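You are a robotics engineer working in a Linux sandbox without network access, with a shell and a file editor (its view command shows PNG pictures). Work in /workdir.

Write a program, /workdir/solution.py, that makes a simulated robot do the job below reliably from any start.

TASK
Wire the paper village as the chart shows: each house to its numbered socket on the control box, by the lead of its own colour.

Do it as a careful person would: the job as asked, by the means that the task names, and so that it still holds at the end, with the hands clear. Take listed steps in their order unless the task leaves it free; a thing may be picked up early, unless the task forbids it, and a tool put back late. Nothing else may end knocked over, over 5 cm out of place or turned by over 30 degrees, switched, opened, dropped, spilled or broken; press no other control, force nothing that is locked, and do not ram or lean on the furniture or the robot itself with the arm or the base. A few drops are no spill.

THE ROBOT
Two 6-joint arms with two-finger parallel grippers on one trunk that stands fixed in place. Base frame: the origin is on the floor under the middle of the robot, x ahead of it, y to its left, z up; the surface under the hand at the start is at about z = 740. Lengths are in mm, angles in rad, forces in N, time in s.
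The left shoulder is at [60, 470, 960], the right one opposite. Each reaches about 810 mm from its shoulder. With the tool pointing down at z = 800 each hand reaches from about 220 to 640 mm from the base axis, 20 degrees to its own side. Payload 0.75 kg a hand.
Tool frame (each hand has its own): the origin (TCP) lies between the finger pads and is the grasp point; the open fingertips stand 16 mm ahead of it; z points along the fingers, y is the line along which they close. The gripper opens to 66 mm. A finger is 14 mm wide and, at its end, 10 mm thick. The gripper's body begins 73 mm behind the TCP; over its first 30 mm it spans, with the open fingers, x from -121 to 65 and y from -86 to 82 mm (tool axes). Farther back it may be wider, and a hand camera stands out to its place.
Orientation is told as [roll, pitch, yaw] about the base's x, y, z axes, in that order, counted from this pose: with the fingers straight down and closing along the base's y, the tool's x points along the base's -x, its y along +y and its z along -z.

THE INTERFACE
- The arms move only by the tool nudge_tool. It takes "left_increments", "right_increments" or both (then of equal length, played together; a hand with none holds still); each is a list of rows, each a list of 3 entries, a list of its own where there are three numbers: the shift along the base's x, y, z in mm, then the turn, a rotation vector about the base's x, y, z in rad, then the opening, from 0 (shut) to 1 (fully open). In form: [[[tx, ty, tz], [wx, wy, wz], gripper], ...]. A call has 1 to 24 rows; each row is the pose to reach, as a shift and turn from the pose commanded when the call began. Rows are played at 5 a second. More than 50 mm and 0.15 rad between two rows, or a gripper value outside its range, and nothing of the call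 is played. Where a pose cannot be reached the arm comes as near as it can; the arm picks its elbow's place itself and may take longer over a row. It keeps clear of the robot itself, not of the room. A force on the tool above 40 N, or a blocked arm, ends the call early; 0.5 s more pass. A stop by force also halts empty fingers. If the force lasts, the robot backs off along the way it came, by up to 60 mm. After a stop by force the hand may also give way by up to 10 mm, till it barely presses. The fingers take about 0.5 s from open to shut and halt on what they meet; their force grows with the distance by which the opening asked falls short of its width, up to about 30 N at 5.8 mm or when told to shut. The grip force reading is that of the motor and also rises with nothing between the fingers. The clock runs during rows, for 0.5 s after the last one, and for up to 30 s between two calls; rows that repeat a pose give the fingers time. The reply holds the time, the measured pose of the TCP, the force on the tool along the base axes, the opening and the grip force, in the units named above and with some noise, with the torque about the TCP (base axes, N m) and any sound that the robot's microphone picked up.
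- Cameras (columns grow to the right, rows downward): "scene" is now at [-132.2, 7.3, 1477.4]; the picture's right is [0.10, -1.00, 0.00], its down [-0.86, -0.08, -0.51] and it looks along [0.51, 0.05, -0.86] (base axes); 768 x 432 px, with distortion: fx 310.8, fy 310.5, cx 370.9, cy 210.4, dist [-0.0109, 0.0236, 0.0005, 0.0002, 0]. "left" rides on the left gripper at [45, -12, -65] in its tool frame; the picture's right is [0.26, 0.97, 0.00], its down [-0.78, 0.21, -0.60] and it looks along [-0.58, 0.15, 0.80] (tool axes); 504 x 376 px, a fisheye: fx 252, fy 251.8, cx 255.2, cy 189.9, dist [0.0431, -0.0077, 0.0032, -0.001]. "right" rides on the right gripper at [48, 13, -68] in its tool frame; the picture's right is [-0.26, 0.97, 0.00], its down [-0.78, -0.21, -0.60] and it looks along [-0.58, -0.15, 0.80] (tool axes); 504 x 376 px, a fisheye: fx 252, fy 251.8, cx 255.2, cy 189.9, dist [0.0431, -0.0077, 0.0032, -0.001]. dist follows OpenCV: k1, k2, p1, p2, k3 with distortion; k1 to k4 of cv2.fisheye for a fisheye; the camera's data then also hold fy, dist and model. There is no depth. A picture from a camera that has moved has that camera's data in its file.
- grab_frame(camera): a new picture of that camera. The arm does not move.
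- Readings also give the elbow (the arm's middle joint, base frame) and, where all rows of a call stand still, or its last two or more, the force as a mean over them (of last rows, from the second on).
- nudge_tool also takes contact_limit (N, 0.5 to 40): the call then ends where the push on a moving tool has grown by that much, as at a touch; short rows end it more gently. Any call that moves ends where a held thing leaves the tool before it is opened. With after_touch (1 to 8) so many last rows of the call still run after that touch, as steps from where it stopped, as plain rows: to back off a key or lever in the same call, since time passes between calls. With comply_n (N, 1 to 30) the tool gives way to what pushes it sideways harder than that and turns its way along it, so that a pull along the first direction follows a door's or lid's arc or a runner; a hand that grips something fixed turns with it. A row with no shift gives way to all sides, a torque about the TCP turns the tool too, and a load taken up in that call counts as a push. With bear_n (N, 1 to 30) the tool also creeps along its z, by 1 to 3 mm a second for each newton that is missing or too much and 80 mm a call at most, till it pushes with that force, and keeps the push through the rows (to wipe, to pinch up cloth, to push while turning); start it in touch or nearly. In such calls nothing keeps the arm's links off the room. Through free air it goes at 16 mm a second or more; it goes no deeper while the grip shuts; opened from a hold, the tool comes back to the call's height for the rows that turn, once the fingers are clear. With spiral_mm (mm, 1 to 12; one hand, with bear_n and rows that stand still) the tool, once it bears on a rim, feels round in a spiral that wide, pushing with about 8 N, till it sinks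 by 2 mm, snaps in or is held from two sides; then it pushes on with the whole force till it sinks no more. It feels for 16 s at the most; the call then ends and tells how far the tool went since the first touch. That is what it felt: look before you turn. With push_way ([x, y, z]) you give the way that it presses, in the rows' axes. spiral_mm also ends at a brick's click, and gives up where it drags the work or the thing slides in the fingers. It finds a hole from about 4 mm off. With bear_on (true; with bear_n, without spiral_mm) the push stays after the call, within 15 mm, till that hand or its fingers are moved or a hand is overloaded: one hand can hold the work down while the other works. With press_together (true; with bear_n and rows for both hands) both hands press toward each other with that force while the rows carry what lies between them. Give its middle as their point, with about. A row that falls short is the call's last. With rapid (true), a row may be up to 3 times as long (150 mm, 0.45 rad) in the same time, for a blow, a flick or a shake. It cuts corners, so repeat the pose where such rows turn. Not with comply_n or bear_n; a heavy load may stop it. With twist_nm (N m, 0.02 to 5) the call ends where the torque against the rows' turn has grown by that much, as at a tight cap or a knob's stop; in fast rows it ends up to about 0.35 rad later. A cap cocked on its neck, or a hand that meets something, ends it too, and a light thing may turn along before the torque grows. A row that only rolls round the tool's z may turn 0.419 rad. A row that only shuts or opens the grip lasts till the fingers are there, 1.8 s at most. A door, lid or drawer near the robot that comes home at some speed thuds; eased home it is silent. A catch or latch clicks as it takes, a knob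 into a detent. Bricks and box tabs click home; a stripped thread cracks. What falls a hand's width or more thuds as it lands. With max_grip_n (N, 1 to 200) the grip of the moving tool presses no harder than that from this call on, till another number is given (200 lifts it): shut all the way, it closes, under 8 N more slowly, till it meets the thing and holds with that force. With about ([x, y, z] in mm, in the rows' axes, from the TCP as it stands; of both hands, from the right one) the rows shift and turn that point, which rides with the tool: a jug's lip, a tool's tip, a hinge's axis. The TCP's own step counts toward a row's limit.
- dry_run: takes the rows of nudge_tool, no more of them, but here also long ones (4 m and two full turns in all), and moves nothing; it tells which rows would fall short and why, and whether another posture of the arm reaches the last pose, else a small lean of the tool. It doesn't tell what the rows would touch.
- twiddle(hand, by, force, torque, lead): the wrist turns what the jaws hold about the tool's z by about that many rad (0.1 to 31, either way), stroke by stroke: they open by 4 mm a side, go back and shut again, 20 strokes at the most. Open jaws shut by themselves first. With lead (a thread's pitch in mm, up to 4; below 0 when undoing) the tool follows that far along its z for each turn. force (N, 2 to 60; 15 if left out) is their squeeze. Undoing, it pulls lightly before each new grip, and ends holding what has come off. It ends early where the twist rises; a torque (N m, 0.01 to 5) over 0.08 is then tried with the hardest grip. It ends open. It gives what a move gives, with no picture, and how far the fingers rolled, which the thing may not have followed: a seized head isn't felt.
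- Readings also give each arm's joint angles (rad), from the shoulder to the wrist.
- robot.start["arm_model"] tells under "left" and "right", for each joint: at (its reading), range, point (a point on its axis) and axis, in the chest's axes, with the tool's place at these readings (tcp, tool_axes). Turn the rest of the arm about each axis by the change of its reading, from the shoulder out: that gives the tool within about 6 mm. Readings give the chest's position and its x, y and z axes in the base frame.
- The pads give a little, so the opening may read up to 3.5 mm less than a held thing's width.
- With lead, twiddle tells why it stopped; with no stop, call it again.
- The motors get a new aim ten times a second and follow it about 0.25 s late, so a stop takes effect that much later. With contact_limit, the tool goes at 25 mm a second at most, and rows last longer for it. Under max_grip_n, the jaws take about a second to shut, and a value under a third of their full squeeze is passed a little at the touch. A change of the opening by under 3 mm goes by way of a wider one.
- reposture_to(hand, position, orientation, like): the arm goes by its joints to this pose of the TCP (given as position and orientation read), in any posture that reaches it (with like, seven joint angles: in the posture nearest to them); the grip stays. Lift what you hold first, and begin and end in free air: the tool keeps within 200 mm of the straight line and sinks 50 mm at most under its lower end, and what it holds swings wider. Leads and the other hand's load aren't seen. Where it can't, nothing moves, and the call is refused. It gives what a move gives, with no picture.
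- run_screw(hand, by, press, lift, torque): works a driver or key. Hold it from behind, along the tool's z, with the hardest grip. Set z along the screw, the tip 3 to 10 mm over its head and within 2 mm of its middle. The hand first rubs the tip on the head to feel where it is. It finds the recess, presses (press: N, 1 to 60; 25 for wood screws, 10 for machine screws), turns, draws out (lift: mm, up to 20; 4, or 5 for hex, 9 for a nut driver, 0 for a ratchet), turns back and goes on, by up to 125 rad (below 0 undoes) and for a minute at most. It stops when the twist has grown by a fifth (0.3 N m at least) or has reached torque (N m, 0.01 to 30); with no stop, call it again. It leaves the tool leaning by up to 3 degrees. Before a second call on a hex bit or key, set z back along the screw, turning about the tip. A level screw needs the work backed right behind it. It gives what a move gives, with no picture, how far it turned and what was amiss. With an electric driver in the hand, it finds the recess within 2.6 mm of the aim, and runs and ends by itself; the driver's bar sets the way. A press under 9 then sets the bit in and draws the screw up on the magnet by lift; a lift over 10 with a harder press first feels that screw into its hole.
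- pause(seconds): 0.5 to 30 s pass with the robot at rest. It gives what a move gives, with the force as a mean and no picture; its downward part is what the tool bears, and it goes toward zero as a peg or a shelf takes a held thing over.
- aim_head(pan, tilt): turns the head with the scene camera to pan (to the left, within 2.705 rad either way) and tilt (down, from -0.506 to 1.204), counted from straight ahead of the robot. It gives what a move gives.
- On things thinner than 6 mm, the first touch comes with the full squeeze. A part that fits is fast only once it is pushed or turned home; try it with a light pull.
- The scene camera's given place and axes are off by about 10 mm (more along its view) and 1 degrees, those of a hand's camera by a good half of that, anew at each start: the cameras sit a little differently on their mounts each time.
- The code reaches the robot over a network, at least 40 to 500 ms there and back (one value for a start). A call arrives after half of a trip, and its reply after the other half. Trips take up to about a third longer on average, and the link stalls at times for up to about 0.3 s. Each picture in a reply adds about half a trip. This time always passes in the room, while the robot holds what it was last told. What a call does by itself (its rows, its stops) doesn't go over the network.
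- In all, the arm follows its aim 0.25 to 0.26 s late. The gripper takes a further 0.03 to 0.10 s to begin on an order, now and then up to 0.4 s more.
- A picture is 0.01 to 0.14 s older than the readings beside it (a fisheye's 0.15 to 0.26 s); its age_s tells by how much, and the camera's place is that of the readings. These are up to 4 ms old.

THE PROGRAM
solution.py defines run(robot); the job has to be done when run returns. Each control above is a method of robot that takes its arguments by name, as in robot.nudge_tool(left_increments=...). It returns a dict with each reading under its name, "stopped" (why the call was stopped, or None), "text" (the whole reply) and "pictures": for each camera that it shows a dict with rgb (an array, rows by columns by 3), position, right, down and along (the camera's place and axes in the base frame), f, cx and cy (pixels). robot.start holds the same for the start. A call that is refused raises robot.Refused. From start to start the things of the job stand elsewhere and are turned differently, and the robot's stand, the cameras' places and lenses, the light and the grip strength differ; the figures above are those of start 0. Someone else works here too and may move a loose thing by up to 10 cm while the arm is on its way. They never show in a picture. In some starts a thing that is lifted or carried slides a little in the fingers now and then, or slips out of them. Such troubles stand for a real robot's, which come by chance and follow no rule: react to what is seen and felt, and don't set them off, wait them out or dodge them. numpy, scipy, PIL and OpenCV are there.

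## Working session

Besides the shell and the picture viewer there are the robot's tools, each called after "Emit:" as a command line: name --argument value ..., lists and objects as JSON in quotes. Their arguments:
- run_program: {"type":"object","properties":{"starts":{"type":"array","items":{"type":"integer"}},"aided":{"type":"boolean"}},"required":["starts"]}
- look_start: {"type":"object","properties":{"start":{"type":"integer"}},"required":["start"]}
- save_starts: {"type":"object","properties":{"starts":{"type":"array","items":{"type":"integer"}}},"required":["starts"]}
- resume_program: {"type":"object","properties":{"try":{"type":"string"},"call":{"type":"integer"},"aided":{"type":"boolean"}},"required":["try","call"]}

Start 0 reads:
time: 0.0
left_position: [345.5, 74.8, 1025.6]
left_orientation: [0.019, 0.014, -0.004]
left_wrist_force: [0.4, 0.3, 0.2]
left_torque: [-0.02, 0.0, -0.02]
left_gripper_width: 66.0
left_gripper_force: 0.0
left_joint angles: [0.944, 0.489, 0.0, 0.986, 0.0, 1.689, 0.941]
left_elbow: [173.7, 315.8, 1196.0]
right_position: [360.4, -210.3, 1056.2]
right_orientation: [-0.011, 0.014, 0.004]
right_wrist_force: [-0.2, 1.3, 0.8]
right_torque: [-0.02, 0.01, 0.0]
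right_gripper_width: 65.5
right_gripper_force: 0.0
right_joint angles: [0.712, 0.14, 0.0, 1.407, 0.002, 1.613, 0.709]
right_elbow: [133.3, -404.9, 1247.5]
chest position: [0.1, 0.0, 960.0]
chest axes: [[1.0, -0.0002, 0.0], [0.0002, 1.0, 0.0], [0.0, 0.0, 1.0]]
head pan, tilt: [0.096, 1.035]
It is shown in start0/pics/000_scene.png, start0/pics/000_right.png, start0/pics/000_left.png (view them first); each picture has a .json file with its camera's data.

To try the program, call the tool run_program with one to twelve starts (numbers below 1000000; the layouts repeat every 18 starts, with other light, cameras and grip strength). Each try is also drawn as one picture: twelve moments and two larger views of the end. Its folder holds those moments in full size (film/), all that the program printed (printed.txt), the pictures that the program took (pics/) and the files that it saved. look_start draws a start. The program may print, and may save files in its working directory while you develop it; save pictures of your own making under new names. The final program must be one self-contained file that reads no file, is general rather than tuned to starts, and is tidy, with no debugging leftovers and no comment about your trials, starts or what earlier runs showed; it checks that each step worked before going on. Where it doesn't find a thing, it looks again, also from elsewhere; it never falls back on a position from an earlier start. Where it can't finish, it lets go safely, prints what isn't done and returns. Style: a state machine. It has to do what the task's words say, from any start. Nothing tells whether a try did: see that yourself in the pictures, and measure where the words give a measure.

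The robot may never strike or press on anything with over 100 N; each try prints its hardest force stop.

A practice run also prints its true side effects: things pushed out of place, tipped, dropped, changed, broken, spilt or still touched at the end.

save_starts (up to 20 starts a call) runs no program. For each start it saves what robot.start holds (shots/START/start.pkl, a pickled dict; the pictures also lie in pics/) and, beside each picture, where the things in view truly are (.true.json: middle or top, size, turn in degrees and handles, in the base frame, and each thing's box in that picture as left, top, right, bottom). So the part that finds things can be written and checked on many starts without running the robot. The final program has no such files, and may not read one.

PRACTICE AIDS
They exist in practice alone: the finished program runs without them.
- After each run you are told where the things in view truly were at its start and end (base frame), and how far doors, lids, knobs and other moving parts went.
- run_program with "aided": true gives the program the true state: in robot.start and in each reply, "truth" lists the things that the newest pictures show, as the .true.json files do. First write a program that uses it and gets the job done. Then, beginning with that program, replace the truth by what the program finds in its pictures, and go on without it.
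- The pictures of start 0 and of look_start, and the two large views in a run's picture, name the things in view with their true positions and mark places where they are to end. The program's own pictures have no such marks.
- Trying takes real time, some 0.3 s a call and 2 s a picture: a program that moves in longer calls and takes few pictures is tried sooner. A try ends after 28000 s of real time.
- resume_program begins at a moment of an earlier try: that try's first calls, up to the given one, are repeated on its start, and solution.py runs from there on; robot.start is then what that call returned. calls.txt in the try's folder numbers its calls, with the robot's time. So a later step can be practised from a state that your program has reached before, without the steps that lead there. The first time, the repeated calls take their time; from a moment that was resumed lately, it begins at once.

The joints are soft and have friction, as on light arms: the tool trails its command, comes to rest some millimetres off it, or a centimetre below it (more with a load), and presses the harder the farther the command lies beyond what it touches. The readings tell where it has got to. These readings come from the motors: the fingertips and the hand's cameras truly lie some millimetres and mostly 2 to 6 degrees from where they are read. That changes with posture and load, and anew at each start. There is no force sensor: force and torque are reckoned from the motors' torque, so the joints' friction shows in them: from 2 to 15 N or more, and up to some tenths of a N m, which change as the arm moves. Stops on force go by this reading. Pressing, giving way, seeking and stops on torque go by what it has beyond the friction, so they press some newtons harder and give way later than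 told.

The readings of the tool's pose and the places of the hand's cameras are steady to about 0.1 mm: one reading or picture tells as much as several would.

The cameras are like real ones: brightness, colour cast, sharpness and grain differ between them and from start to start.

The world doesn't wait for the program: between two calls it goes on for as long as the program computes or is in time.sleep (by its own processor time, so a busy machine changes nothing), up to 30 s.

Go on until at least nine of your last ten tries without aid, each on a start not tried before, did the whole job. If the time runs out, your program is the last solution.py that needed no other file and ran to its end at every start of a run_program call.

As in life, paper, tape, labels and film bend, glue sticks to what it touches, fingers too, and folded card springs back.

```bash
cd /workdir; ls -laR . | head -50; for f in start0/pics/*.json; do echo $f; cat $f; echo; done; nproc; python3 -c "import cv2, scipy, numpy; print(cv2.__version__, scipy.__version__, numpy.__version__)"; pip list 2>/dev/null
```

```text
.:
total 16
drwxr-xr-x  4 agent agent 4096 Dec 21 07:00 .
drwxr-xr-x 22 root  root  4096 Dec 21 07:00 ..
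drwxr-xr-x  2 agent agent 4096 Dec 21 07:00 pics
drwxr-xr-x  3 agent agent 4096 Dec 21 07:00 start0

./pics:
total 8
drwxr-xr-x 2 agent agent 4096 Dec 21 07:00 .
drwxr-xr-x 4 agent agent 4096 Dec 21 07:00 ..

./start0:
total 12
drwxr-xr-x 3 agent agent 4096 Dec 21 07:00 .
drwxr-xr-x 4 agent agent 4096 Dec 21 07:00 ..
drwxr-xr-x 2 agent agent 4096 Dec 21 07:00 pics

./start0/pics:
total 956
drwxr-xr-x 2 agent agent   4096 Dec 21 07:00 .
drwxr-xr-x 3 agent agent   4096 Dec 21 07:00 ..
-rw-r--r-- 1 agent agent    271 Jan  1  1970 000_left.json
-rw-r--r-- 1 agent agent 268046 Jan  1  1970 000_left.png
-rw-r--r-- 1 agent agent    273 Jan  1  1970 000_right.json
-rw-r--r-- 1 agent agent 256199 Jan  1  1970 000_right.png
-rw-r--r-- 1 agent agent    273 Jan  1  1970 000_scene.json
-rw-r--r-- 1 agent agent 429700 Jan  1  1970 000_scene.png
start0/pics/000_left.json
{"position": [300.1, 60.9, 1089.9], "right": [-0.2522, 0.9674, 0.0215], "down": [0.7853, 0.1916, 0.5888], "along": [0.5654, 0.1654, -0.8081], "f": 252.0, "cx": 255.2, "cy": 189.9, "fy": 251.8, "dist": [0.0431, -0.0077, 0.0032, -0.001], "model": "fisheye", "age_s": 0.206}
start0/pics/000_right.json
{"position": [312.9, -197.5, 1124.8], "right": [0.2531, 0.9673, -0.0147], "down": [0.7857, -0.1965, 0.5866], "along": [0.5646, -0.16, -0.8098], "f": 252.0, "cx": 255.2, "cy": 189.9, "fy": 251.8, "dist": [0.0431, -0.0077, 0.0032, -0.001], "model": "fisheye", "age_s": 0.193}
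start0/pics/000_scene.json
{"position": [-132.2, 7.3, 1477.4], "right": [0.0963, -0.9954, 0.0], "down": [-0.8561, -0.0828, -0.5101], "along": [0.5077, 0.0491, -0.8601], "f": 310.8, "cx": 370.9, "cy": 210.4, "fy": 310.5, "dist": [-0.0109, 0.0236, 0.0005, 0.0002, 0], "model": "radial", "age_s": 0.119}
2
4.12.0 1.16.1 2.3.5
```

View /workdir/start0/pics/000_scene.png

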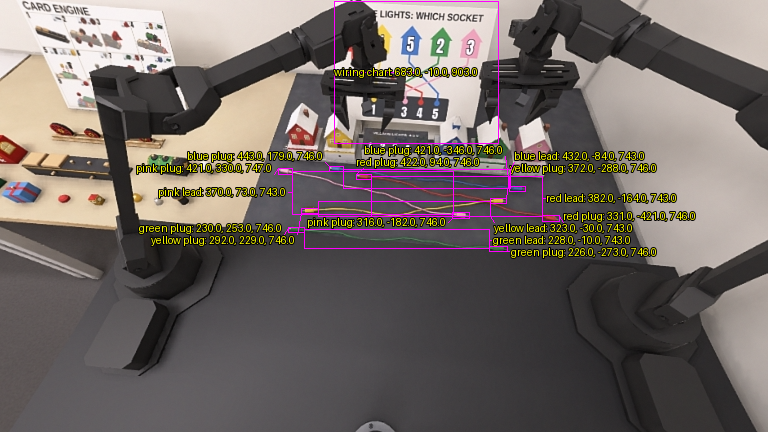

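View /workdir/start0/pics/000_right.png

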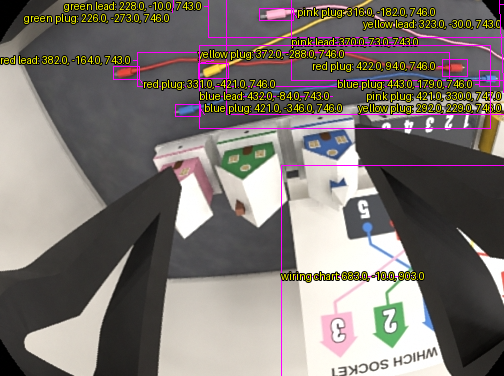

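View /workdir/start0/pics/000_left.png

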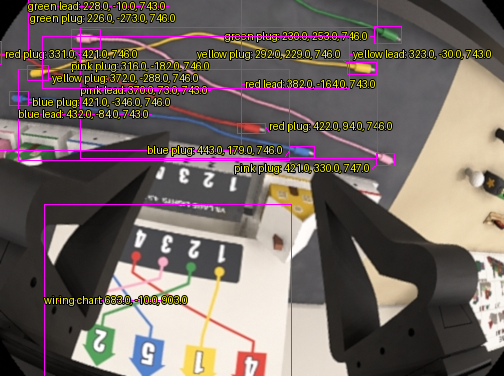

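Emit:
save_starts --starts '[0,1,2,3,4,5,6,7,8,9,10,11,12,13,14,15,16,17]'

```text
shots/0: start.pkl, pics/000_scene.true.json, pics/000_right.true.json, pics/000_left.true.json
shots/1: start.pkl, pics/000_scene.true.json, pics/000_right.true.json, pics/000_left.true.json
shots/2: start.pkl, pics/000_scene.true.json, pics/000_right.true.json, pics/000_left.true.json
shots/3: start.pkl, pics/000_scene.true.json, pics/000_right.true.json, pics/000_left.true.json
shots/4: start.pkl, pics/000_scene.true.json, pics/000_right.true.json, pics/000_left.true.json
shots/5: start.pkl, pics/000_scene.true.json, pics/000_right.true.json, pics/000_left.true.json
shots/6: start.pkl, pics/000_scene.true.json, pics/000_right.true.json, pics/000_left.true.json
shots/7: start.pkl, pics/000_scene.true.json, pics/000_right.true.json, pics/000_left.true.json
shots/8: start.pkl, pics/000_scene.true.json, pics/000_right.true.json, pics/000_left.true.json
shots/9: start.pkl, pics/000_scene.true.json, pics/000_right.true.json, pics/000_left.true.json
shots/10: start.pkl, pics/000_scene.true.json, pics/000_right.true.json, pics/000_left.true.json
shots/11: start.pkl, pics/000_scene.true.json, pics/000_right.true.json, pics/000_left.true.json
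shots/12: start.pkl, pics/000_scene.true.json, pics/000_right.true.json, pics/000_left.true.json
shots/13: start.pkl, pics/000_scene.true.json, pics/000_right.true.json, pics/000_left.true.json
shots/14: start.pkl, pics/000_scene.true.json, pics/000_right.true.json, pics/000_left.true.json
shots/15: start.pkl, pics/000_scene.true.json, pics/000_right.true.json, pics/000_left.true.json
shots/16: start.pkl, pics/000_scene.true.json, pics/000_right.true.json, pics/000_left.true.json
shots/17: start.pkl, pics/000_scene.true.json, pics/000_right.true.json, pics/000_left.true.json
```

Emit:
look_start --start 1

```text
time: 0.0
left_position: [345.9, 71.9, 1025.6]
left_orientation: [0.019, 0.014, -0.004]
left_wrist_force: [0.3, -0.4, 0.0]
left_torque: [0.07, 0.02, 0.03]
left_gripper_width: 66.2
left_gripper_force: 0.1
left_joint angles: [0.948, 0.501, 0.0, 0.969, 0.002, 1.696, 0.944]
left_elbow: [173.0, 311.5, 1195.7]
right_position: [302.1, -184.6, 1072.7]
right_orientation: [-0.017, 0.014, 0.002]
right_wrist_force: [-0.5, 1.0, -0.2]
right_torque: [0.02, -0.01, 0.0]
right_gripper_width: 65.9
right_gripper_force: 0.1
right_joint angles: [0.867, 0.066, 0.0, 1.449, 0.0, 1.648, 0.864]
right_elbow: [110.6, -407.5, 1253.9]
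chest position: [0.1, 0.1, 960.0]
chest axes: [[1.0, -0.0002, 0.0], [0.0002, 1.0, 0.0], [0.0, 0.0, 1.0]]
pictures: runs/002_start1/pics/000_scene.png, runs/002_start1/pics/000_right.png, runs/002_start1/pics/000_left.png
```

```bash
cd /workdir; ls -R shots/0; cat shots/0/pics/000_scene.true.json; echo; cat shots/0/pics/000_left.true.json; echo; python3 -c "
import pickle
d=pickle.load(open('shots/0/start.pkl','rb'))
for k,v in d.items():
    if k!='pictures': print(k, ':', v)
for k,v in d['pictures'].items():
    print(k, {a:(b if a!='rgb' else b.shape) for a,b in v.items()})
"
```

```text
shots/0:
pics
start.pkl

shots/0/pics:
000_left.json
000_left.png
000_left.true.json
000_right.json
000_right.png
000_right.true.json
000_scene.json
000_scene.png
000_scene.true.json
{"time_s": 0.0, "things": [{"name": "green lead", "centre": [228.0, -10.0, 743.0], "corners": [[226.0, -253.0, 746.0], [230.0, 233.0, 746.0], [230.0, 233.0, 746.0], [226.0, -253.0, 746.0]], "top_z": 747.0, "box": [304, 229, 489, 248]}, {"name": "green plug", "centre": [230.0, 253.0, 746.0], "size": [13.0, 13.0, 44.0], "yaw": 0.0, "tilt": 90, "foot_top_z": [738.0, 755.0], "box": [288, 227, 304, 232]}, {"name": "green plug", "centre": [226.0, -273.0, 746.0], "size": [13.0, 13.0, 44.0], "yaw": 0.0, "tilt": 90, "foot_top_z": [738.0, 755.0], "box": [489, 246, 507, 251]}, {"name": "red lead", "centre": [382.0, -164.0, 743.0], "corners": [[422.0, 74.0, 746.0], [422.0, 74.0, 746.0], [334.0, -402.0, 746.0], [334.0, -402.0, 746.0]], "top_z": 747.0, "box": [371, 176, 542, 216]}, {"name": "red plug", "centre": [422.0, 94.0, 746.0], "size": [13.0, 13.0, 44.0], "yaw": -1.0, "tilt": 90, "foot_top_z": [738.0, 755.0], "box": [356, 174, 371, 179]}, {"name": "red plug", "centre": [331.0, -421.0, 746.0], "size": [13.0, 13.0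, 44.0], "yaw": -11.0, "tilt": 90, "foot_top_z": [738.0, 755.0], "box": [542, 215, 559, 221]}, {"name": "pink lead", "centre": [370.0, 73.0, 743.0], "corners": [[418.0, 311.0, 746.0], [418.0, 311.0, 746.0], [317.0, -163.0, 746.0], [317.0, -163.0, 746.0]], "top_z": 747.0, "box": [292, 171, 453, 214]}, {"name": "pink plug", "centre": [421.0, 330.0, 747.0], "size": [13.0, 13.0, 44.0], "yaw": -9.0, "tilt": 90, "foot_top_z": [738.0, 755.0], "box": [278, 168, 292, 174]}, {"name": "pink plug", "centre": [316.0, -182.0, 746.0], "size": [13.0, 13.0, 44.0], "yaw": -2.0, "tilt": 90, "foot_top_z": [738.0, 755.0], "box": [452, 212, 469, 218]}, {"name": "yellow lead", "centre": [323.0, -30.0, 743.0], "corners": [[370.0, -268.0, 746.0], [295.0, 209.0, 746.0], [295.0, 209.0, 746.0], [370.0, -268.0, 746.0]], "top_z": 747.0, "box": [318, 201, 490, 216]}, {"name": "yellow plug", "centre": [292.0, 229.0, 746.0], "size": [13.0, 13.0, 44.0], "yaw": 10.0, "tilt": 90, "foot_top_z": [738.0, 755.0], "box": [301, 208, 318, 213]}, {"name": "yellow plug", "centre": [372.0, -288.0, 746.0], "size": [13.0, 13.0, 44.0], "yaw": 6.0, "tilt": 90, "foot_top_z": [738.0, 755.0], "box": [490, 198, 506, 203]}, {"name": "blue lead", "centre": [432.0, -84.0, 743.0], "corners": [[442.0, 159.0, 746.0], [442.0, 159.0, 746.0], [422.0, -327.0, 746.0], [422.0, -327.0, 746.0]], "top_z": 747.0, "box": [343, 169, 510, 188]}, {"name": "blue plug", "centre": [443.0, 179.0, 746.0], "size": [13.0, 13.0, 44.0], "yaw": -1.0, "tilt": 90, "foot_top_z": [738.0, 755.0], "box": [329, 166, 343, 171]}, {"name": "blue plug", "centre": [421.0, -346.0, 746.0], "size": [13.0, 13.0, 44.0], "yaw": -2.0, "tilt": 90, "foot_top_z": [738.0, 755.0], "box": [509, 186, 525, 191]}, {"name": "wiring chart", "centre": [683.0, -10.0, 903.0], "size": [420.0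, 183.0, 325.0], "yaw": -91.0, "tilt": 0, "foot_top_z": [740.0, 1065.0], "box": [334, 1, 498, 143]}]}
{"time_s": 0.0, "things": [{"name": "green lead", "centre": [228.0, -10.0, 743.0], "corners": [[226.0, -253.0, 746.0], [230.0, 233.0, 746.0], [230.0, 233.0, 746.0], [226.0, -253.0, 746.0]], "top_z": 747.0, "box": [28, -48, 377, 59]}, {"name": "green plug", "centre": [230.0, 253.0, 746.0], "size": [13.0, 13.0, 44.0], "yaw": 0.0, "tilt": 90, "foot_top_z": [738.0, 755.0], "box": [374, 26, 401, 43]}, {"name": "green plug", "centre": [226.0, -273.0, 746.0], "size": [13.0, 13.0, 44.0], "yaw": 0.0, "tilt": 90, "foot_top_z": [738.0, 755.0], "box": [30, -28, 60, -3]}, {"name": "red lead", "centre": [382.0, -164.0, 743.0], "corners": [[422.0, 74.0, 746.0], [422.0, 74.0, 746.0], [334.0, -402.0, 746.0], [334.0, -402.0, 746.0]], "top_z": 747.0, "box": [-22, -5, 241, 150]}, {"name": "red plug", "centre": [422.0, 94.0, 746.0], "size": [13.0, 13.0, 44.0], "yaw": -1.0, "tilt": 90, "foot_top_z": [738.0, 755.0], "box": [237, 123, 265, 133]}, {"name": "red plug", "centre": [331.0, -421.0, 746.0], "size": [13.0, 13.0, 44.0], "yaw": -11.0, "tilt": 90, "foot_top_z": [738.0, 755.0], "box": [-20, 41, 1, 64]}, {"name": "pink lead", "centre": [370.0, 73.0, 743.0], "corners": [[418.0, 311.0, 746.0], [418.0, 311.0, 746.0], [317.0, -163.0, 746.0], [317.0, -163.0, 746.0]], "top_z": 747.0, "box": [80, 27, 377, 158]}, {"name": "pink plug", "centre": [421.0, 330.0, 747.0], "size": [13.0, 13.0, 44.0], "yaw": -9.0, "tilt": 90, "foot_top_z": [738.0, 755.0], "box": [376, 153, 394, 165]}, {"name": "pink plug", "centre": [316.0, -182.0, 746.0], "size": [13.0, 13.0, 44.0], "yaw": -2.0, "tilt": 90, "foot_top_z": [738.0, 755.0], "box": [71, 29, 100, 48]}, {"name": "yellow lead", "centre": [323.0, -30.0, 743.0], "corners":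 [[370.0, -268.0, 746.0], [295.0, 209.0, 746.0], [295.0, 209.0, 746.0], [370.0, -268.0, 746.0]], "top_z": 747.0, "box": [42, 36, 349, 88]}, {"name": "yellow plug", "centre": [292.0, 229.0, 746.0], "size": [13.0, 13.0, 44.0], "yaw": 10.0, "tilt": 90, "foot_top_z": [738.0, 755.0], "box": [347, 62, 376, 74]}, {"name": "yellow plug", "centre": [372.0, -288.0, 746.0], "size": [13.0, 13.0, 44.0], "yaw": 6.0, "tilt": 90, "foot_top_z": [738.0, 755.0], "box": [27, 65, 48, 80]}, {"name": "blue lead", "centre": [432.0, -84.0, 743.0], "corners": [[442.0, 159.0, 746.0], [442.0, 159.0, 746.0], [422.0, -327.0, 746.0], [422.0, -327.0, 746.0]], "top_z": 747.0, "box": [18, 69, 289, 160]}, {"name": "blue plug", "centre": [443.0, 179.0, 746.0], "size": [13.0, 13.0, 44.0], "yaw": -1.0, "tilt": 90, "foot_top_z": [738.0, 755.0], "box": [289, 146, 314, 157]}, {"name": "blue plug", "centre": [421.0, -346.0, 746.0], "size": [13.0, 13.0, 44.0], "yaw": -2.0, "tilt": 90, "foot_top_z": [738.0, 755.0], "box": [9, 91, 28, 105]}, {"name": "wiring chart", "centre": [683.0, -10.0, 903.0], "size": [420.0, 183.0, 325.0], "yaw": -91.0, "tilt": 0, "foot_top_z": [740.0, 1065.0], "box": [44, 204, 291, 393]}]}
stopped : None
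text : time: 0.0
left_position: [345.5, 74.8, 1025.6]
left_orientation: [0.019, 0.014, -0.004]
left_wrist_force: [0.4, 0.3, 0.2]
left_torque: [-0.02, 0.0, -0.02]
left_gripper_width: 66.0
left_gripper_force: 0.0
left_joint angles: [0.944, 0.489, 0.0, 0.986, 0.0, 1.689, 0.941]
left_elbow: [173.7, 315.8, 1196.0]
right_position: [360.4, -210.3, 1056.2]
right_orientation: [-0.011, 0.014, 0.004]
right_wrist_force: [-0.2, 1.3, 0.8]
right_torque: [-0.02, 0.01, 0.0]
right_gripper_width: 65.5
right_gripper_force: 0.0
right_joint angles: [0.712, 0.14, 0.0, 1.407, 0.002, 1.613, 0.709]
right_elbow: [133.3, -404.9, 1247.5]
chest position: [0.1, 0.0, 960.0]
chest axes: [[1.0, -0.0002, 0.0], [0.0002, 1.0, 0.0], [0.0, 0.0, 1.0]]
head pan, tilt: [0.096, 1.035]
time : 0.0
left_position : [345.5, 74.8, 1025.6]
left_orientation : [0.019, 0.014, -0.004]
left_wrist_force : [0.4, 0.3, 0.2]
left_torque : [-0.02, 0.0, -0.02]
left_gripper_width : 66.0
left_gripper_force : 0.0
left_joint angles : [0.944, 0.489, 0.0, 0.986, 0.0, 1.689, 0.941]
left_elbow : [173.7, 315.8, 1196.0]
right_position : [360.4, -210.3, 1056.2]
right_orientation : [-0.011, 0.014, 0.004]
right_wrist_force : [-0.2, 1.3, 0.8]
right_torque : [-0.02, 0.01, 0.0]
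right_gripper_width : 65.5
right_gripper_force : 0.0
right_joint angles : [0.712, 0.14, 0.0, 1.407, 0.002, 1.613, 0.709]
right_elbow : [133.3, -404.9, 1247.5]
chest position : [0.1, 0.0, 960.0]
chest axes : [[1.0, -0.0002, 0.0], [0.0002, 1.0, 0.0], [0.0, 0.0, 1.0]]
head pan, tilt : [0.096, 1.035]
arm_model : {'left': {'at': [0.9451, 0.48956, 0.0, 0.98611, 0.0007, 1.68965, 0.94091], 'range': [[-3.05433, 3.05433], [-1.81514, 1.22173], [0.0, 0.0], [0.03491, 3.10669], [-3.05433, 3.05433], [-1.8326, 2.19911], [-3.05433, 3.05433]], 'point': [[60.0, 470.0, -48.0], [60.0, 470.0, 0.0], [60.0, 470.0, 0.0], [173.4, 313.1, 236.8], [290.0, 151.7, 255.8], [348.3, 71.0, 265.3], [346.8, 73.0, 160.6]], 'axis': [[0.0, 0.0, -1.0], [0.8105, 0.5857, 0.0], [0.0, 0.0, 0.0], [0.8105, 0.5857, 0.0], [-0.5831, 0.8069, -0.095], [0.8106, 0.5857, -0.0007], [0.0144, -0.0188, 0.9997]], 'slides': [False, False, False, False, False, False, False], 'tcp': [345.5, 74.8, 65.6], 'tool_axes': [[-0.9999, 0.0034, 0.0137], [0.0036, 0.9998, 0.0188], [-0.0137, 0.0188, -0.9997]]}, 'right': {'at': [0.71227, 0.13963, 0.0, 1.40761, 0.00175, 1.61338, 0.70773], 'range': [[-3.05433, 3.05433], [-1.81514, 1.22173], [0.0, 0.0], [0.03491, 3.10669], [-3.05433, 3.05433], [-1.8326, 2.19911], [-3.05433, 3.05433]], 'point': [[60.0, -470.0, -48.1], [60.0, -470.0, 0.0], [60.0, -470.0, 0.0], [136.2, -404.2, 288.8], [287.6, -273.5, 293.5], [363.2, -208.2, 295.9], [361.6, -209.3, 191.1]], 'axis': [[0.0, 0.0, 1.0], [-0.6535, 0.7569, 0.0], [0.0, 0.0, 0.0], [-0.6535, 0.7569, 0.0], [0.7567, 0.6534, 0.0236], [-0.6536, 0.7569, 0.0018], [-0.0156, -0.0111, -0.9998]], 'slides': [False, False, False, False, False, False, False], 'tcp': [360.2, -210.4, 96.2], 'tool_axes': [[-0.9999, -0.0037, 0.0148], [-0.0038, 0.9999, -0.011], [-0.0148, -0.0111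, -0.9998]]}}
scene {'position': array([-132.2,    7.3, 1477.4]), 'right': array([ 0.0963, -0.9954,  0.    ]), 'down': array([-0.8561, -0.0828, -0.5101]), 'along': array([ 0.5077,  0.0491, -0.8601]), 'f': 310.8, 'cx': 370.9, 'cy': 210.4, 'fy': 310.5, 'dist': array([-0.0109,  0.0236,  0.0005,  0.0002,  0.    ]), 'model': 'radial', 'age_s': 0.119, 'rgb': (432, 768, 3)}
right {'position': array([ 312.9, -197.5, 1124.8]), 'right': array([ 0.2531,  0.9673, -0.0147]), 'down': array([ 0.7857, -0.1965,  0.5866]), 'along': array([ 0.5646, -0.16  , -0.8098]), 'f': 252.0, 'cx': 255.2, 'cy': 189.9, 'fy': 251.8, 'dist': array([ 0.0431, -0.0077,  0.0032, -0.001 ]), 'model': 'fisheye', 'age_s': 0.193, 'rgb': (376, 504, 3)}
left {'position': array([ 300.1,   60.9, 1089.9]), 'right': array([-0.2522,  0.9674,  0.0215]), 'down': array([0.7853, 0.1916, 0.5888]), 'along': array([ 0.5654,  0.1654, -0.8081]), 'f': 252.0, 'cx': 255.2, 'cy': 189.9, 'fy': 251.8, 'dist': array([ 0.0431, -0.0077,  0.0032, -0.001 ]), 'model': 'fisheye', 'age_s': 0.206, 'rgb': (376, 504, 3)}
```

View /workdir/runs/002_start1/pics/000_scene.png

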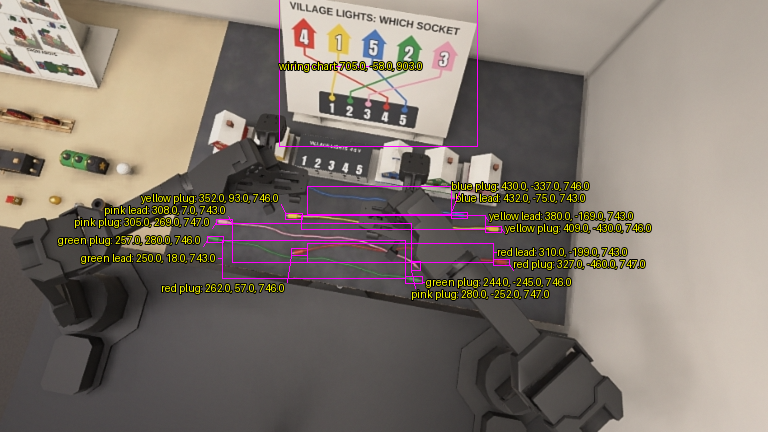

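```bash
cd /workdir; mkdir -p dev/v; python3 -c "
import cv2, numpy as np, pickle
ims=[]
for s in range(18):
    d=pickle.load(open(f'shots/{s}/start.pkl','rb'))
    im=d['pictures']['scene']['rgb'][:,:,::-1].copy()
    cv2.putText(im,str(s),(5,420),0,1,(0,255,255),2)
    ims.append(im)
    print(s, d['head pan, tilt'], d['pictures']['scene']['position'], d['left_position'], d['right_position'], d['chest position'], d['pictures']['scene']['f'], d['pictures']['left']['f'])
for k in range(3):
    g=ims[6*k:6*k+6]
    cv2.imwrite(f'dev/v/m{k}.png',np.vstack([np.hstack(g[2*i:2*i+2]) for i in range(3)]))
"
```

```text
0 [0.096, 1.035] [-132.2    7.3 1477.4] [345.5, 74.8, 1025.6] [360.4, -210.3, 1056.2] [0.1, 0.0, 960.0] 310.8 252.0Traceback (most recent call last):
  File "<string>", line 9, in <module>
    print(s, d['head pan, tilt'], d['pictures']['scene']['position'], d['left_position'], d['right_position'], d['chest position'], d['pictures']['scene']['f'], d['pictures']['left']['f'])
             ~^^^^^^^^^^^^^^^^^^
KeyError: 'head pan, tilt'
```

View /workdir/dev/v/m0.png

```text
The path /workdir/dev/v/m0.png does not exist. Please provide a valid path.
```

View /workdir/dev/v/m1.png

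```text
The path /workdir/dev/v/m1.png does not exist. Please provide a valid path.
```

View /workdir/dev/v/m2.png

```text
The path /workdir/dev/v/m2.png does not exist. Please provide a valid path.
```

```bash
cd /workdir; mkdir -p dev/v; python3 -c "
import cv2, numpy as np, pickle
ims=[]
for s in range(18):
    d=pickle.load(open(f'shots/{s}/start.pkl','rb'))
    im=d['pictures']['scene']['rgb'][:,:,::-1].copy()
    cv2.putText(im,str(s),(5,420),0,1,(0,255,255),2)
    ims.append(im)
    print(s, d.get('head pan, tilt'), d['pictures']['scene']['position'],d['pictures']['scene']['along'], d['left_position'], d['right_position'], d['chest position'], d['pictures']['scene']['f'], d['pictures']['left']['f'])
for k in range(3):
    g=ims[6*k:6*k+6]
    cv2.imwrite(f'dev/v/m{k}.png',np.vstack([np.hstack(g[2*i:2*i+2]) for i in range(3)]))
"
```

```text
0 [0.096, 1.035] [-132.2    7.3 1477.4] [ 0.5077  0.0491 -0.8601] [345.5, 74.8, 1025.6] [360.4, -210.3, 1056.2] [0.1, 0.0, 960.0] 310.8 252.0
1 None [ 172.5 -149.8 1853.5] [ 0.2107  0.0382 -0.9768] [345.9, 71.9, 1025.6] [302.1, -184.6, 1072.7] [0.1, 0.1, 960.0] 429.6 252.0
2 None [  11.4  -55.3 1804.2] [ 0.3477 -0.0159 -0.9375] [352.2, 20.5, 1024.5] [281.7, -215.0, 1151.8] [0.0, 0.0, 960.0] 462.0 252.0
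3 None [  73.7 -109.5 2186.2] [ 0.2025  0.0213 -0.9791] [283.1, 59.3, 1057.2] [308.6, -173.3, 1106.4] [0.0, 0.1, 960.2] 587.8 252.0
4 [-0.293, 1.042] [-135.6  -21.5 1476.8] [ 0.4827 -0.1461 -0.8635] [342.9, 84.5, 1025.6] [302.5, -183.7, 1103.4] [0.1, -0.0, 960.3] 266.7 252.0
5 None [ 237.9  198.  1808.9] [ 0.1998 -0.2923 -0.9352] [284.5, 54.0, 1079.9] [356.3, -218.3, 1059.9] [-0.0, -0.1, 960.2] 455.3 252.0
6 None [  12.3  -66.1 1801.3] [ 0.3367 -0.0024 -0.9416] [333.2, 118.2, 1026.1] [352.6, -222.9, 1027.8] [-0.2, 0.1, 960.1] 468.4 252.0
7 None [ 171.7  164.3 1843.4] [ 0.2439 -0.1697 -0.9548] [332.1, 123.2, 1026.3] [344.7, -236.7, 1090.0] [0.0, -0.1, 959.9] 513.4 252.0
8 None [ 182.   -45.3 1868.8] [ 0.2028  0.0274 -0.9788] [350.3, 43.0, 1025.4] [294.4, -196.5, 1093.6] [-0.1, -0.1, 960.0] 399.4 252.0
9 None [  68.3  109.5 2178.1] [ 0.237  -0.0893 -0.9674] [334.0, 114.9, 1026.6] [308.8, -172.5, 1118.1] [0.1, -0.1, 960.1] 587.8 252.0
10 None [ 308.4 -373.7 1800.8] [ 0.1092  0.3124 -0.9437] [329.9, 127.5, 1049.8] [313.1, -163.7, 1086.7] [-0.0, -0.0, 960.0] 441.2 252.0
11 None [ 209.2 -114.2 1855.7] [ 0.1958 -0.0218 -0.9804] [346.2, 67.9, 1025.4] [396.5, -235.8, 1027.3] [0.0, 0.2, 960.0] 367.4 252.0
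12 None [ 188.4 -268.9 1847.6] [ 0.2211  0.055  -0.9737] [288.5, -1.6, 1024.3] [314.6, -276.1, 1112.8] [-0.0, -0.0, 959.9] 402.9 252.0
13 None [ 222.4  -80.  1852.7] [ 0.183  -0.0208 -0.9829] [346.1, 69.7, 1025.2] [318.3, -153.1, 1027.1] [-0.1, -0.0, 960.1] 362.2 252.0
14 None [ -19.9  140.2 2168. ] [ 0.3049 -0.1002 -0.9471] [278.3, 79.6, 1087.0] [299.0, -189.2, 1078.6] [-0.1, -0.1, 960.1] 587.8 252.0
15 None [ 283.7  163.7 1815.8] [ 0.1256 -0.2744 -0.9534] [341.5, 92.3, 1025.6] [420.4, -263.2, 1026.7] [0.1, -0.0, 960.0] 428.4 252.0
16 None [  84.4  745.9 1320. ] [ 0.2998 -0.813  -0.4992] [281.7, 66.9, 1078.4] [364.5, -203.8, 1027.1] [0.1, -0.1, 960.1] 456.8 252.0
17 None [ -29.3   64.4 1813.1] [ 0.3742 -0.0578 -0.9256] [340.1, 97.5, 1026.5] [345.0, -236.4, 1091.8] [-0.0, -0.0, 960.1] 503.3 252.0
```

View /workdir/dev/v/m0.png

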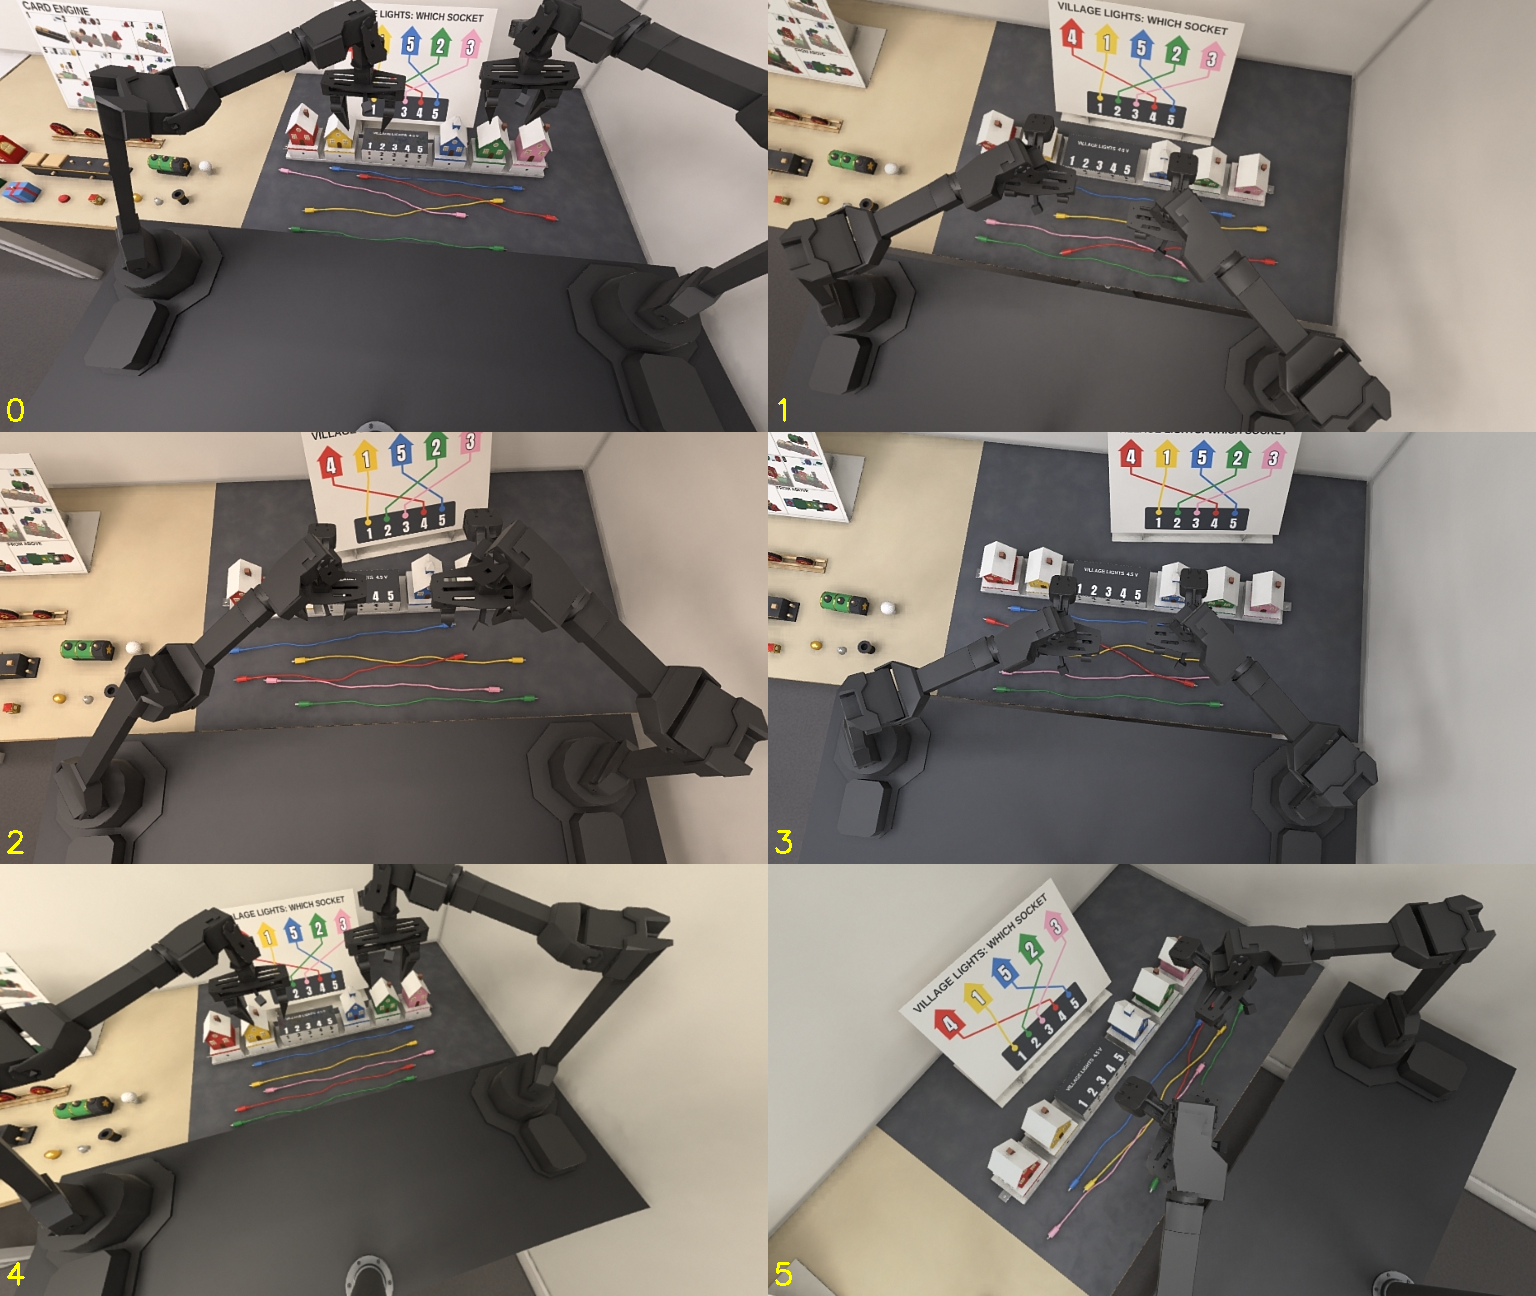

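View /workdir/dev/v/m1.png

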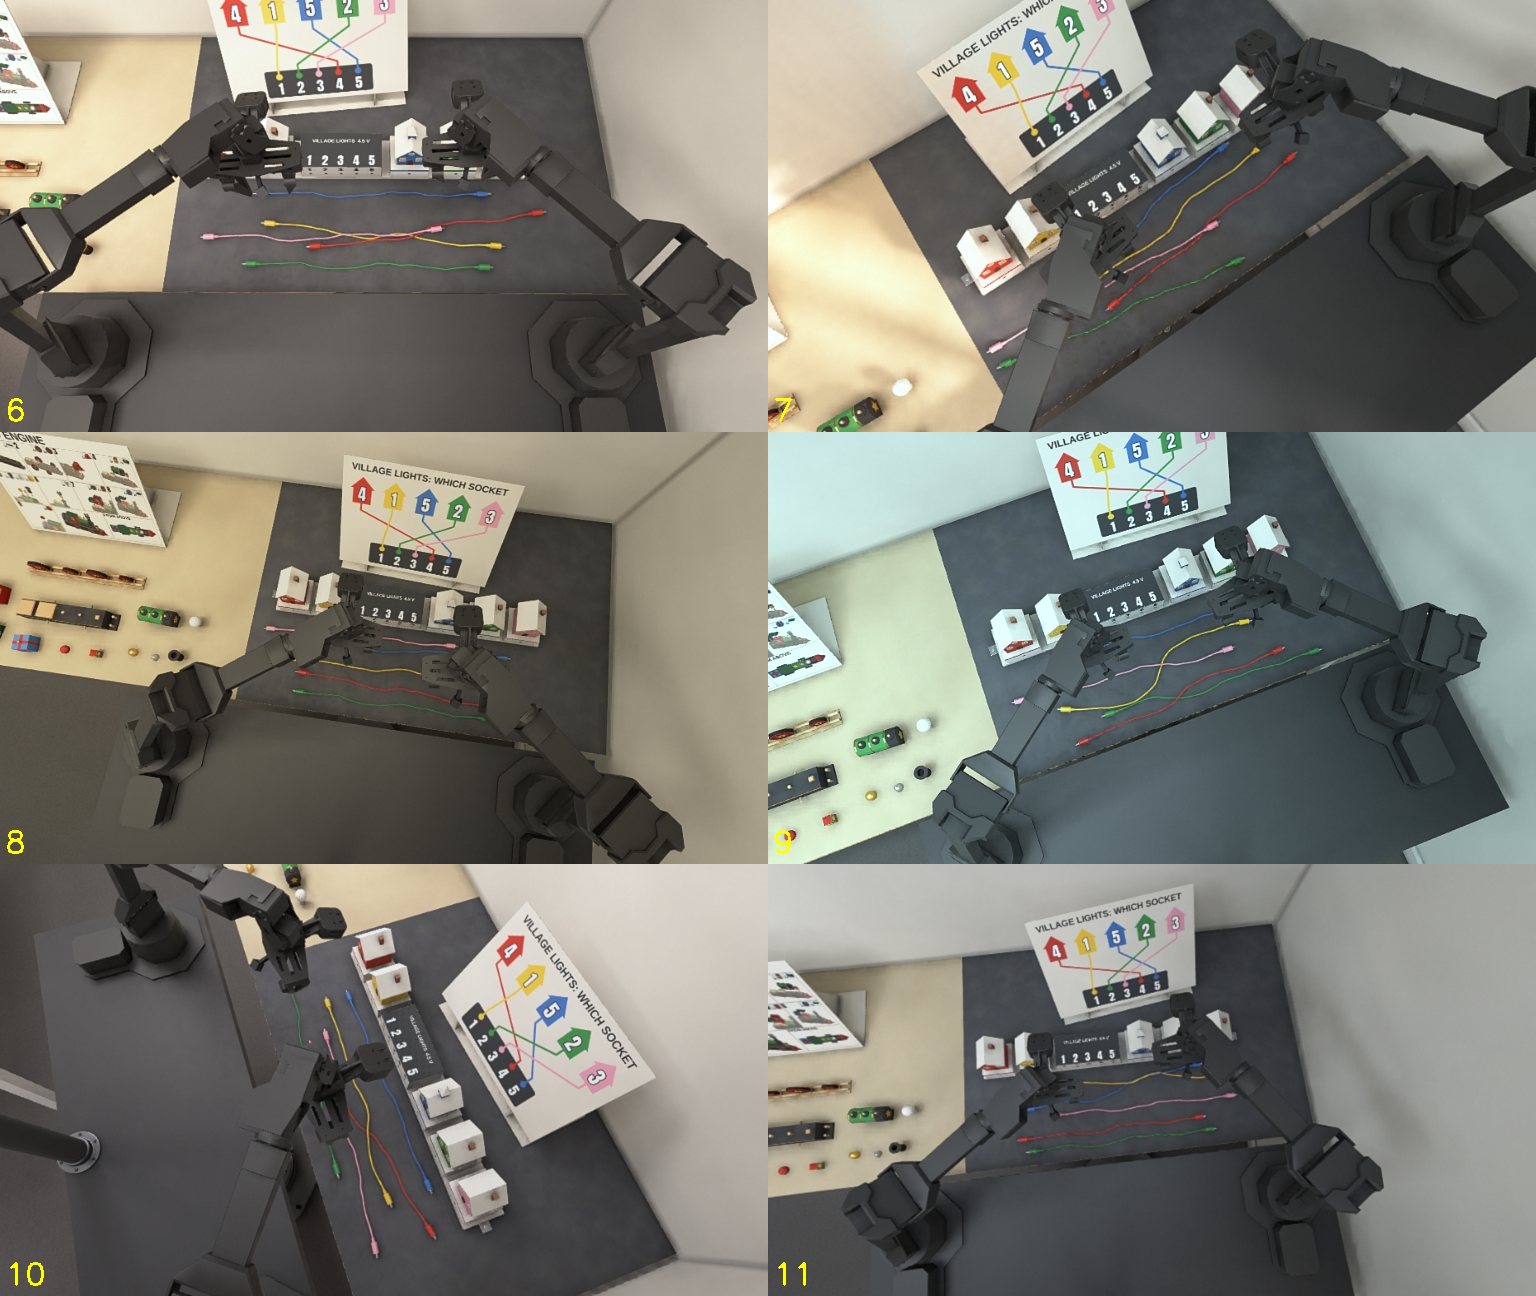

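View /workdir/dev/v/m2.png

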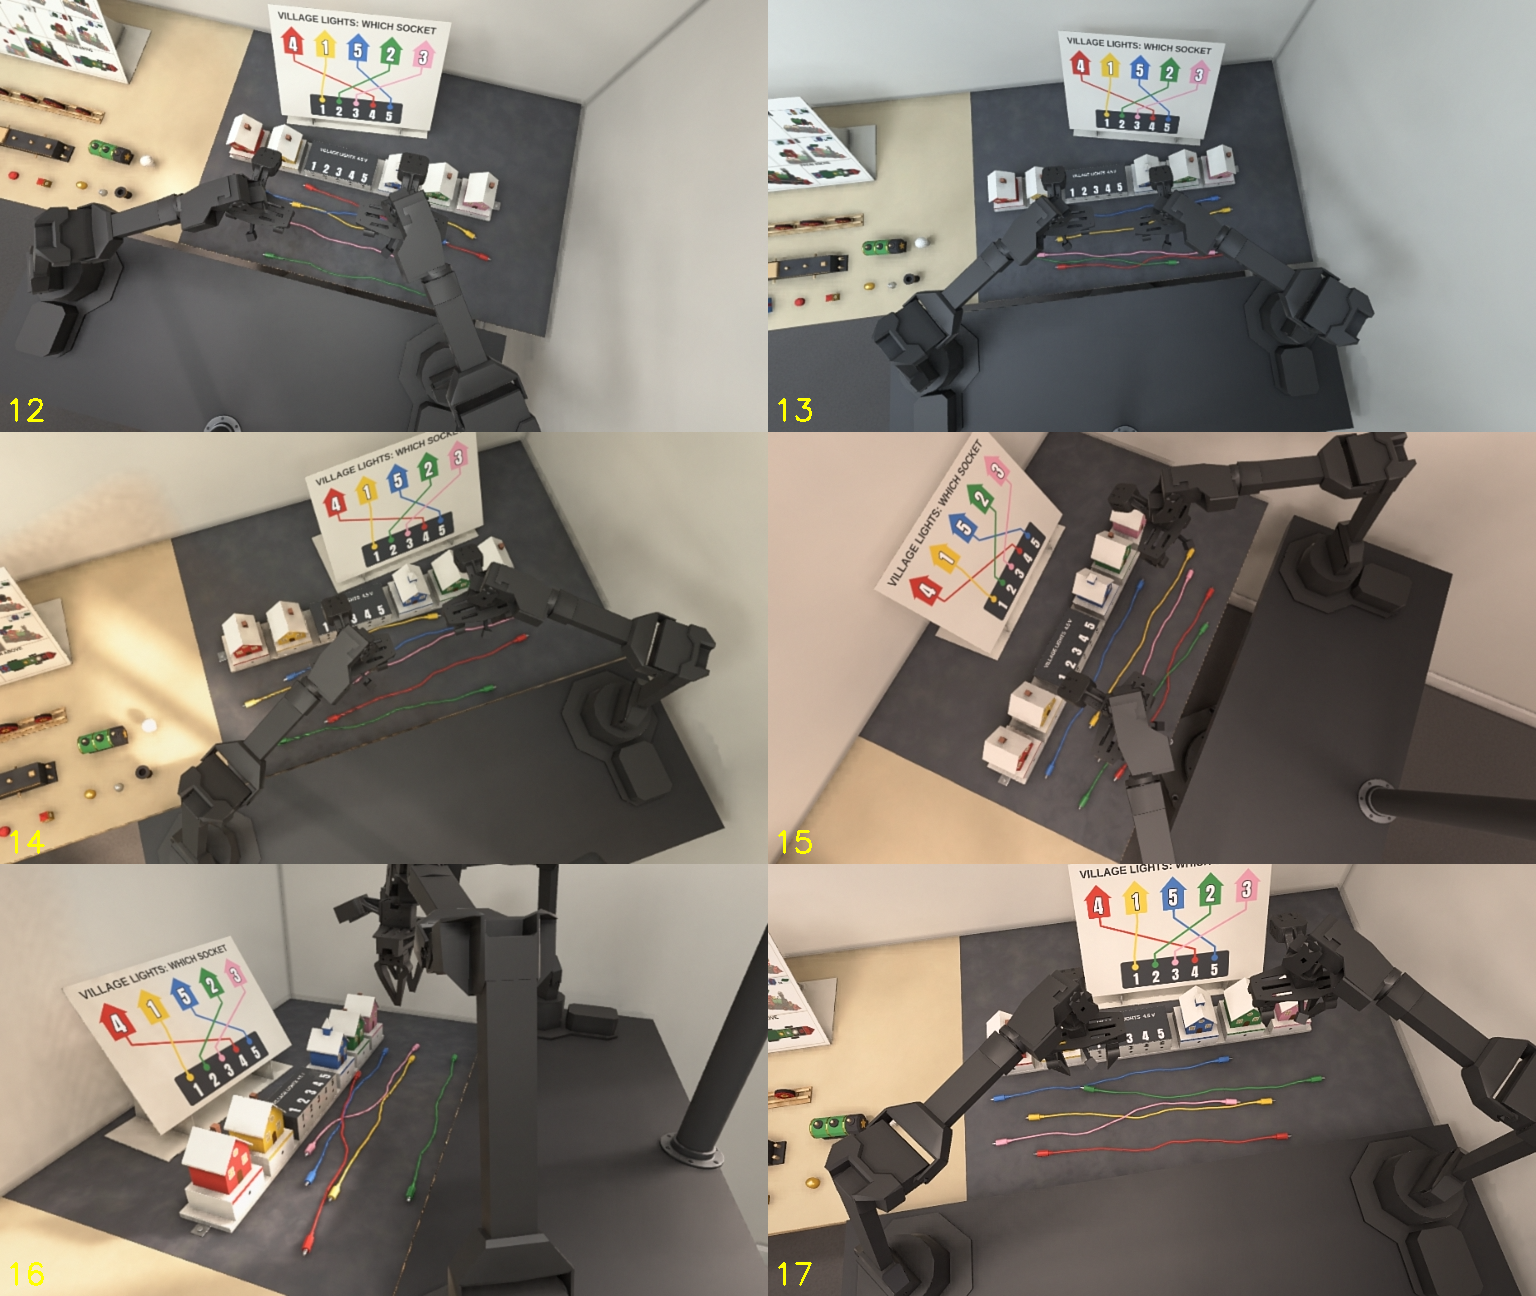

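```bash
cd /workdir; python3 -c "
import json
names=set()
for s in range(18):
    T={}
    for c in ['scene','left','right']:
        for t in json.load(open(f'shots/{s}/pics/000_{c}.true.json'))['things']:
            T[(t['name'],tuple(t['centre']))]=t; names.add(t['name'])
    out=[]
    for col in ['red','yellow','blue','green','pink']:
        p=sorted([(t['centre'][1],t['centre'][0],t['yaw']) for k,t in T.items() if k[0]==col+' plug'],reverse=True)
        out.append(col[0]+':'+' '.join('(%d,%d,%d)'%(b,a,c) for a,b,c in p))
    ch=[(t['centre'],t['yaw']) for k,t in T.items() if 'chart' in k[0]]
    print(s,' '.join(out),ch)
print(names)
"
```

```text
0 r:(422,94,-1) (331,-421,-11) y:(292,229,10) (372,-288,6) b:(443,179,-1) (421,-346,-2) g:(230,253,0) (226,-273,0) p:(421,330,-9) (316,-182,-2) [([683.0, -10.0, 903.0], -91.0)]
1 r:(262,57,23) (327,-460,3) y:(352,93,6) (409,-430,6) b:(433,188,0) (430,-337,0) g:(257,280,-1) (244,-245,-1) p:(305,269,2) (280,-252,-21) [([705.0, -58.0, 903.0], -90.0)]
2 r:(313,249,4) (348,-271,9) y:(354,112,5) (332,-411,-2) b:(386,272,5) (430,-252,5) g:(247,101,-1) (238,-424,-1) p:(307,178,-5) (262,-345,-5) [([735.0, -146.0, 903.0], -80.0)]
3 r:(396,301,-11) (294,-211,-13) y:(327,264,3) (355,-255,0) b:(435,243,0) (431,-282,0) g:(227,247,3) (250,-278,3) p:(272,239,5) (317,-284,5) []
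4 r:(280,253,0) (281,-273,0) y:(354,208,2) (367,-317,2) b:(429,196,1) (437,-329,1) g:(236,266,1) (239,-260,1) p:(320,168,0) (315,-358,0) [([697.0, -18.0, 903.0], -88.0)]
5 r:(345,27,11) (465,-486,13) y:(423,169,-1) (381,-350,-3) b:(455,186,-2) (440,-339,1) g:(301,82,8) (373,-439,8) p:(427,296,-6) (369,-224,-1) []
6 r:(299,67,4) (383,-450,9) y:(355,175,-4) (302,-346,-4) b:(430,201,0) (430,-324,0) g:(258,210,0) (252,-315,0) p:(322,313,2) (342,-211,1) [([747.0, 69.0, 903.0], -84.0)]
7 r:(299,122,6) (350,-401,6) y:(356,164,6) (410,-356,5) b:(371,232,2) (459,-285,4) g:(321,368,-10) (227,-149,-10) p:(361,370,-4) (320,-154,-4) []
8 r:(298,178,-2) (278,-347,-2) y:(334,206,2) (346,-319,2) b:(385,142,4) (423,-383,4) g:(243,176,0) (244,-350,0) p:(412,293,3) (436,-232,3) [([708.0, -94.0, 903.0], -93.0)]
9 r:(226,214,4) (266,-306,3) y:(315,229,-21) (363,-258,-9) b:(433,142,-4) (393,-382,-4) g:(267,134,0) (233,-388,-4) p:(374,328,-7) (313,-193,-2) []
10 r:(337,105,10) (450,-406,12) y:(412,212,-2) (385,-310,5) b:(471,213,2) (483,-313,2) g:(333,317,-4) (296,-207,-4) p:(379,123,-4) (322,-398,-6) []
11 r:(273,227,1) (282,-298,1) y:(429,123,-3) (402,-397,-1) b:(361,200,8) (441,-314,3) g:(235,202,1) (242,-324,1) p:(334,125,0) (335,-401,0) [([735.0, -115.0, 903.0], -82.0)]
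12 r:(440,-11,-8) (366,-533,-8) y:(382,11,1) (419,-484,-20) b:(394,111,-5) (381,-410,4) g:(224,42,1) (232,-484,1) p:(330,80,-4) (293,-444,-4) []
13 r:(274,144,-3) (251,-378,-1) y:(359,137,3) (389,-388,3) b:(420,168,1) (431,-357,1) g:(320,324,-8) (246,-196,-7) p:(317,204,-6) (262,-319,-6) []
14 r:(277,135,5) (324,-389,5) y:(378,314,4) (453,-193,-11) b:(411,200,8) (414,-320,3) g:(262,267,-4) (227,-257,-4) p:(327,103,22) (382,-414,-3) []
15 r:(327,176,-13) (299,-344,-7) y:(436,89,-5) (392,-435,-5) b:(482,237,0) (480,-289,0) g:(377,266,-8) (277,-244,-11) p:(384,153,-1) (369,-373,-1) [([827.0, -154.0, 903.0], -88.0)]
16 r:(344,320,10) (460,-188,5) y:(350,208,1) (355,-318,-2) b:(406,188,3) (435,-335,4) g:(224,162,3) (248,-363,3) p:(442,114,2) (362,-390,-9) []
17 r:(271,235,-5) (225,-288,-5) y:(357,247,-4) (311,-276,-4) b:(415,322,2) (428,-203,2) g:(405,117,-20) (345,-403,-1) p:(311,323,2) (322,-196,-12) [([697.0, -121.0, 903.0], -91.0)]
{'yellow plug', 'green plug', 'red plug', 'yellow lead', 'blue lead', 'wiring chart', 'green lead', 'blue plug', 'red lead', 'pink lead', 'pink plug'}
```

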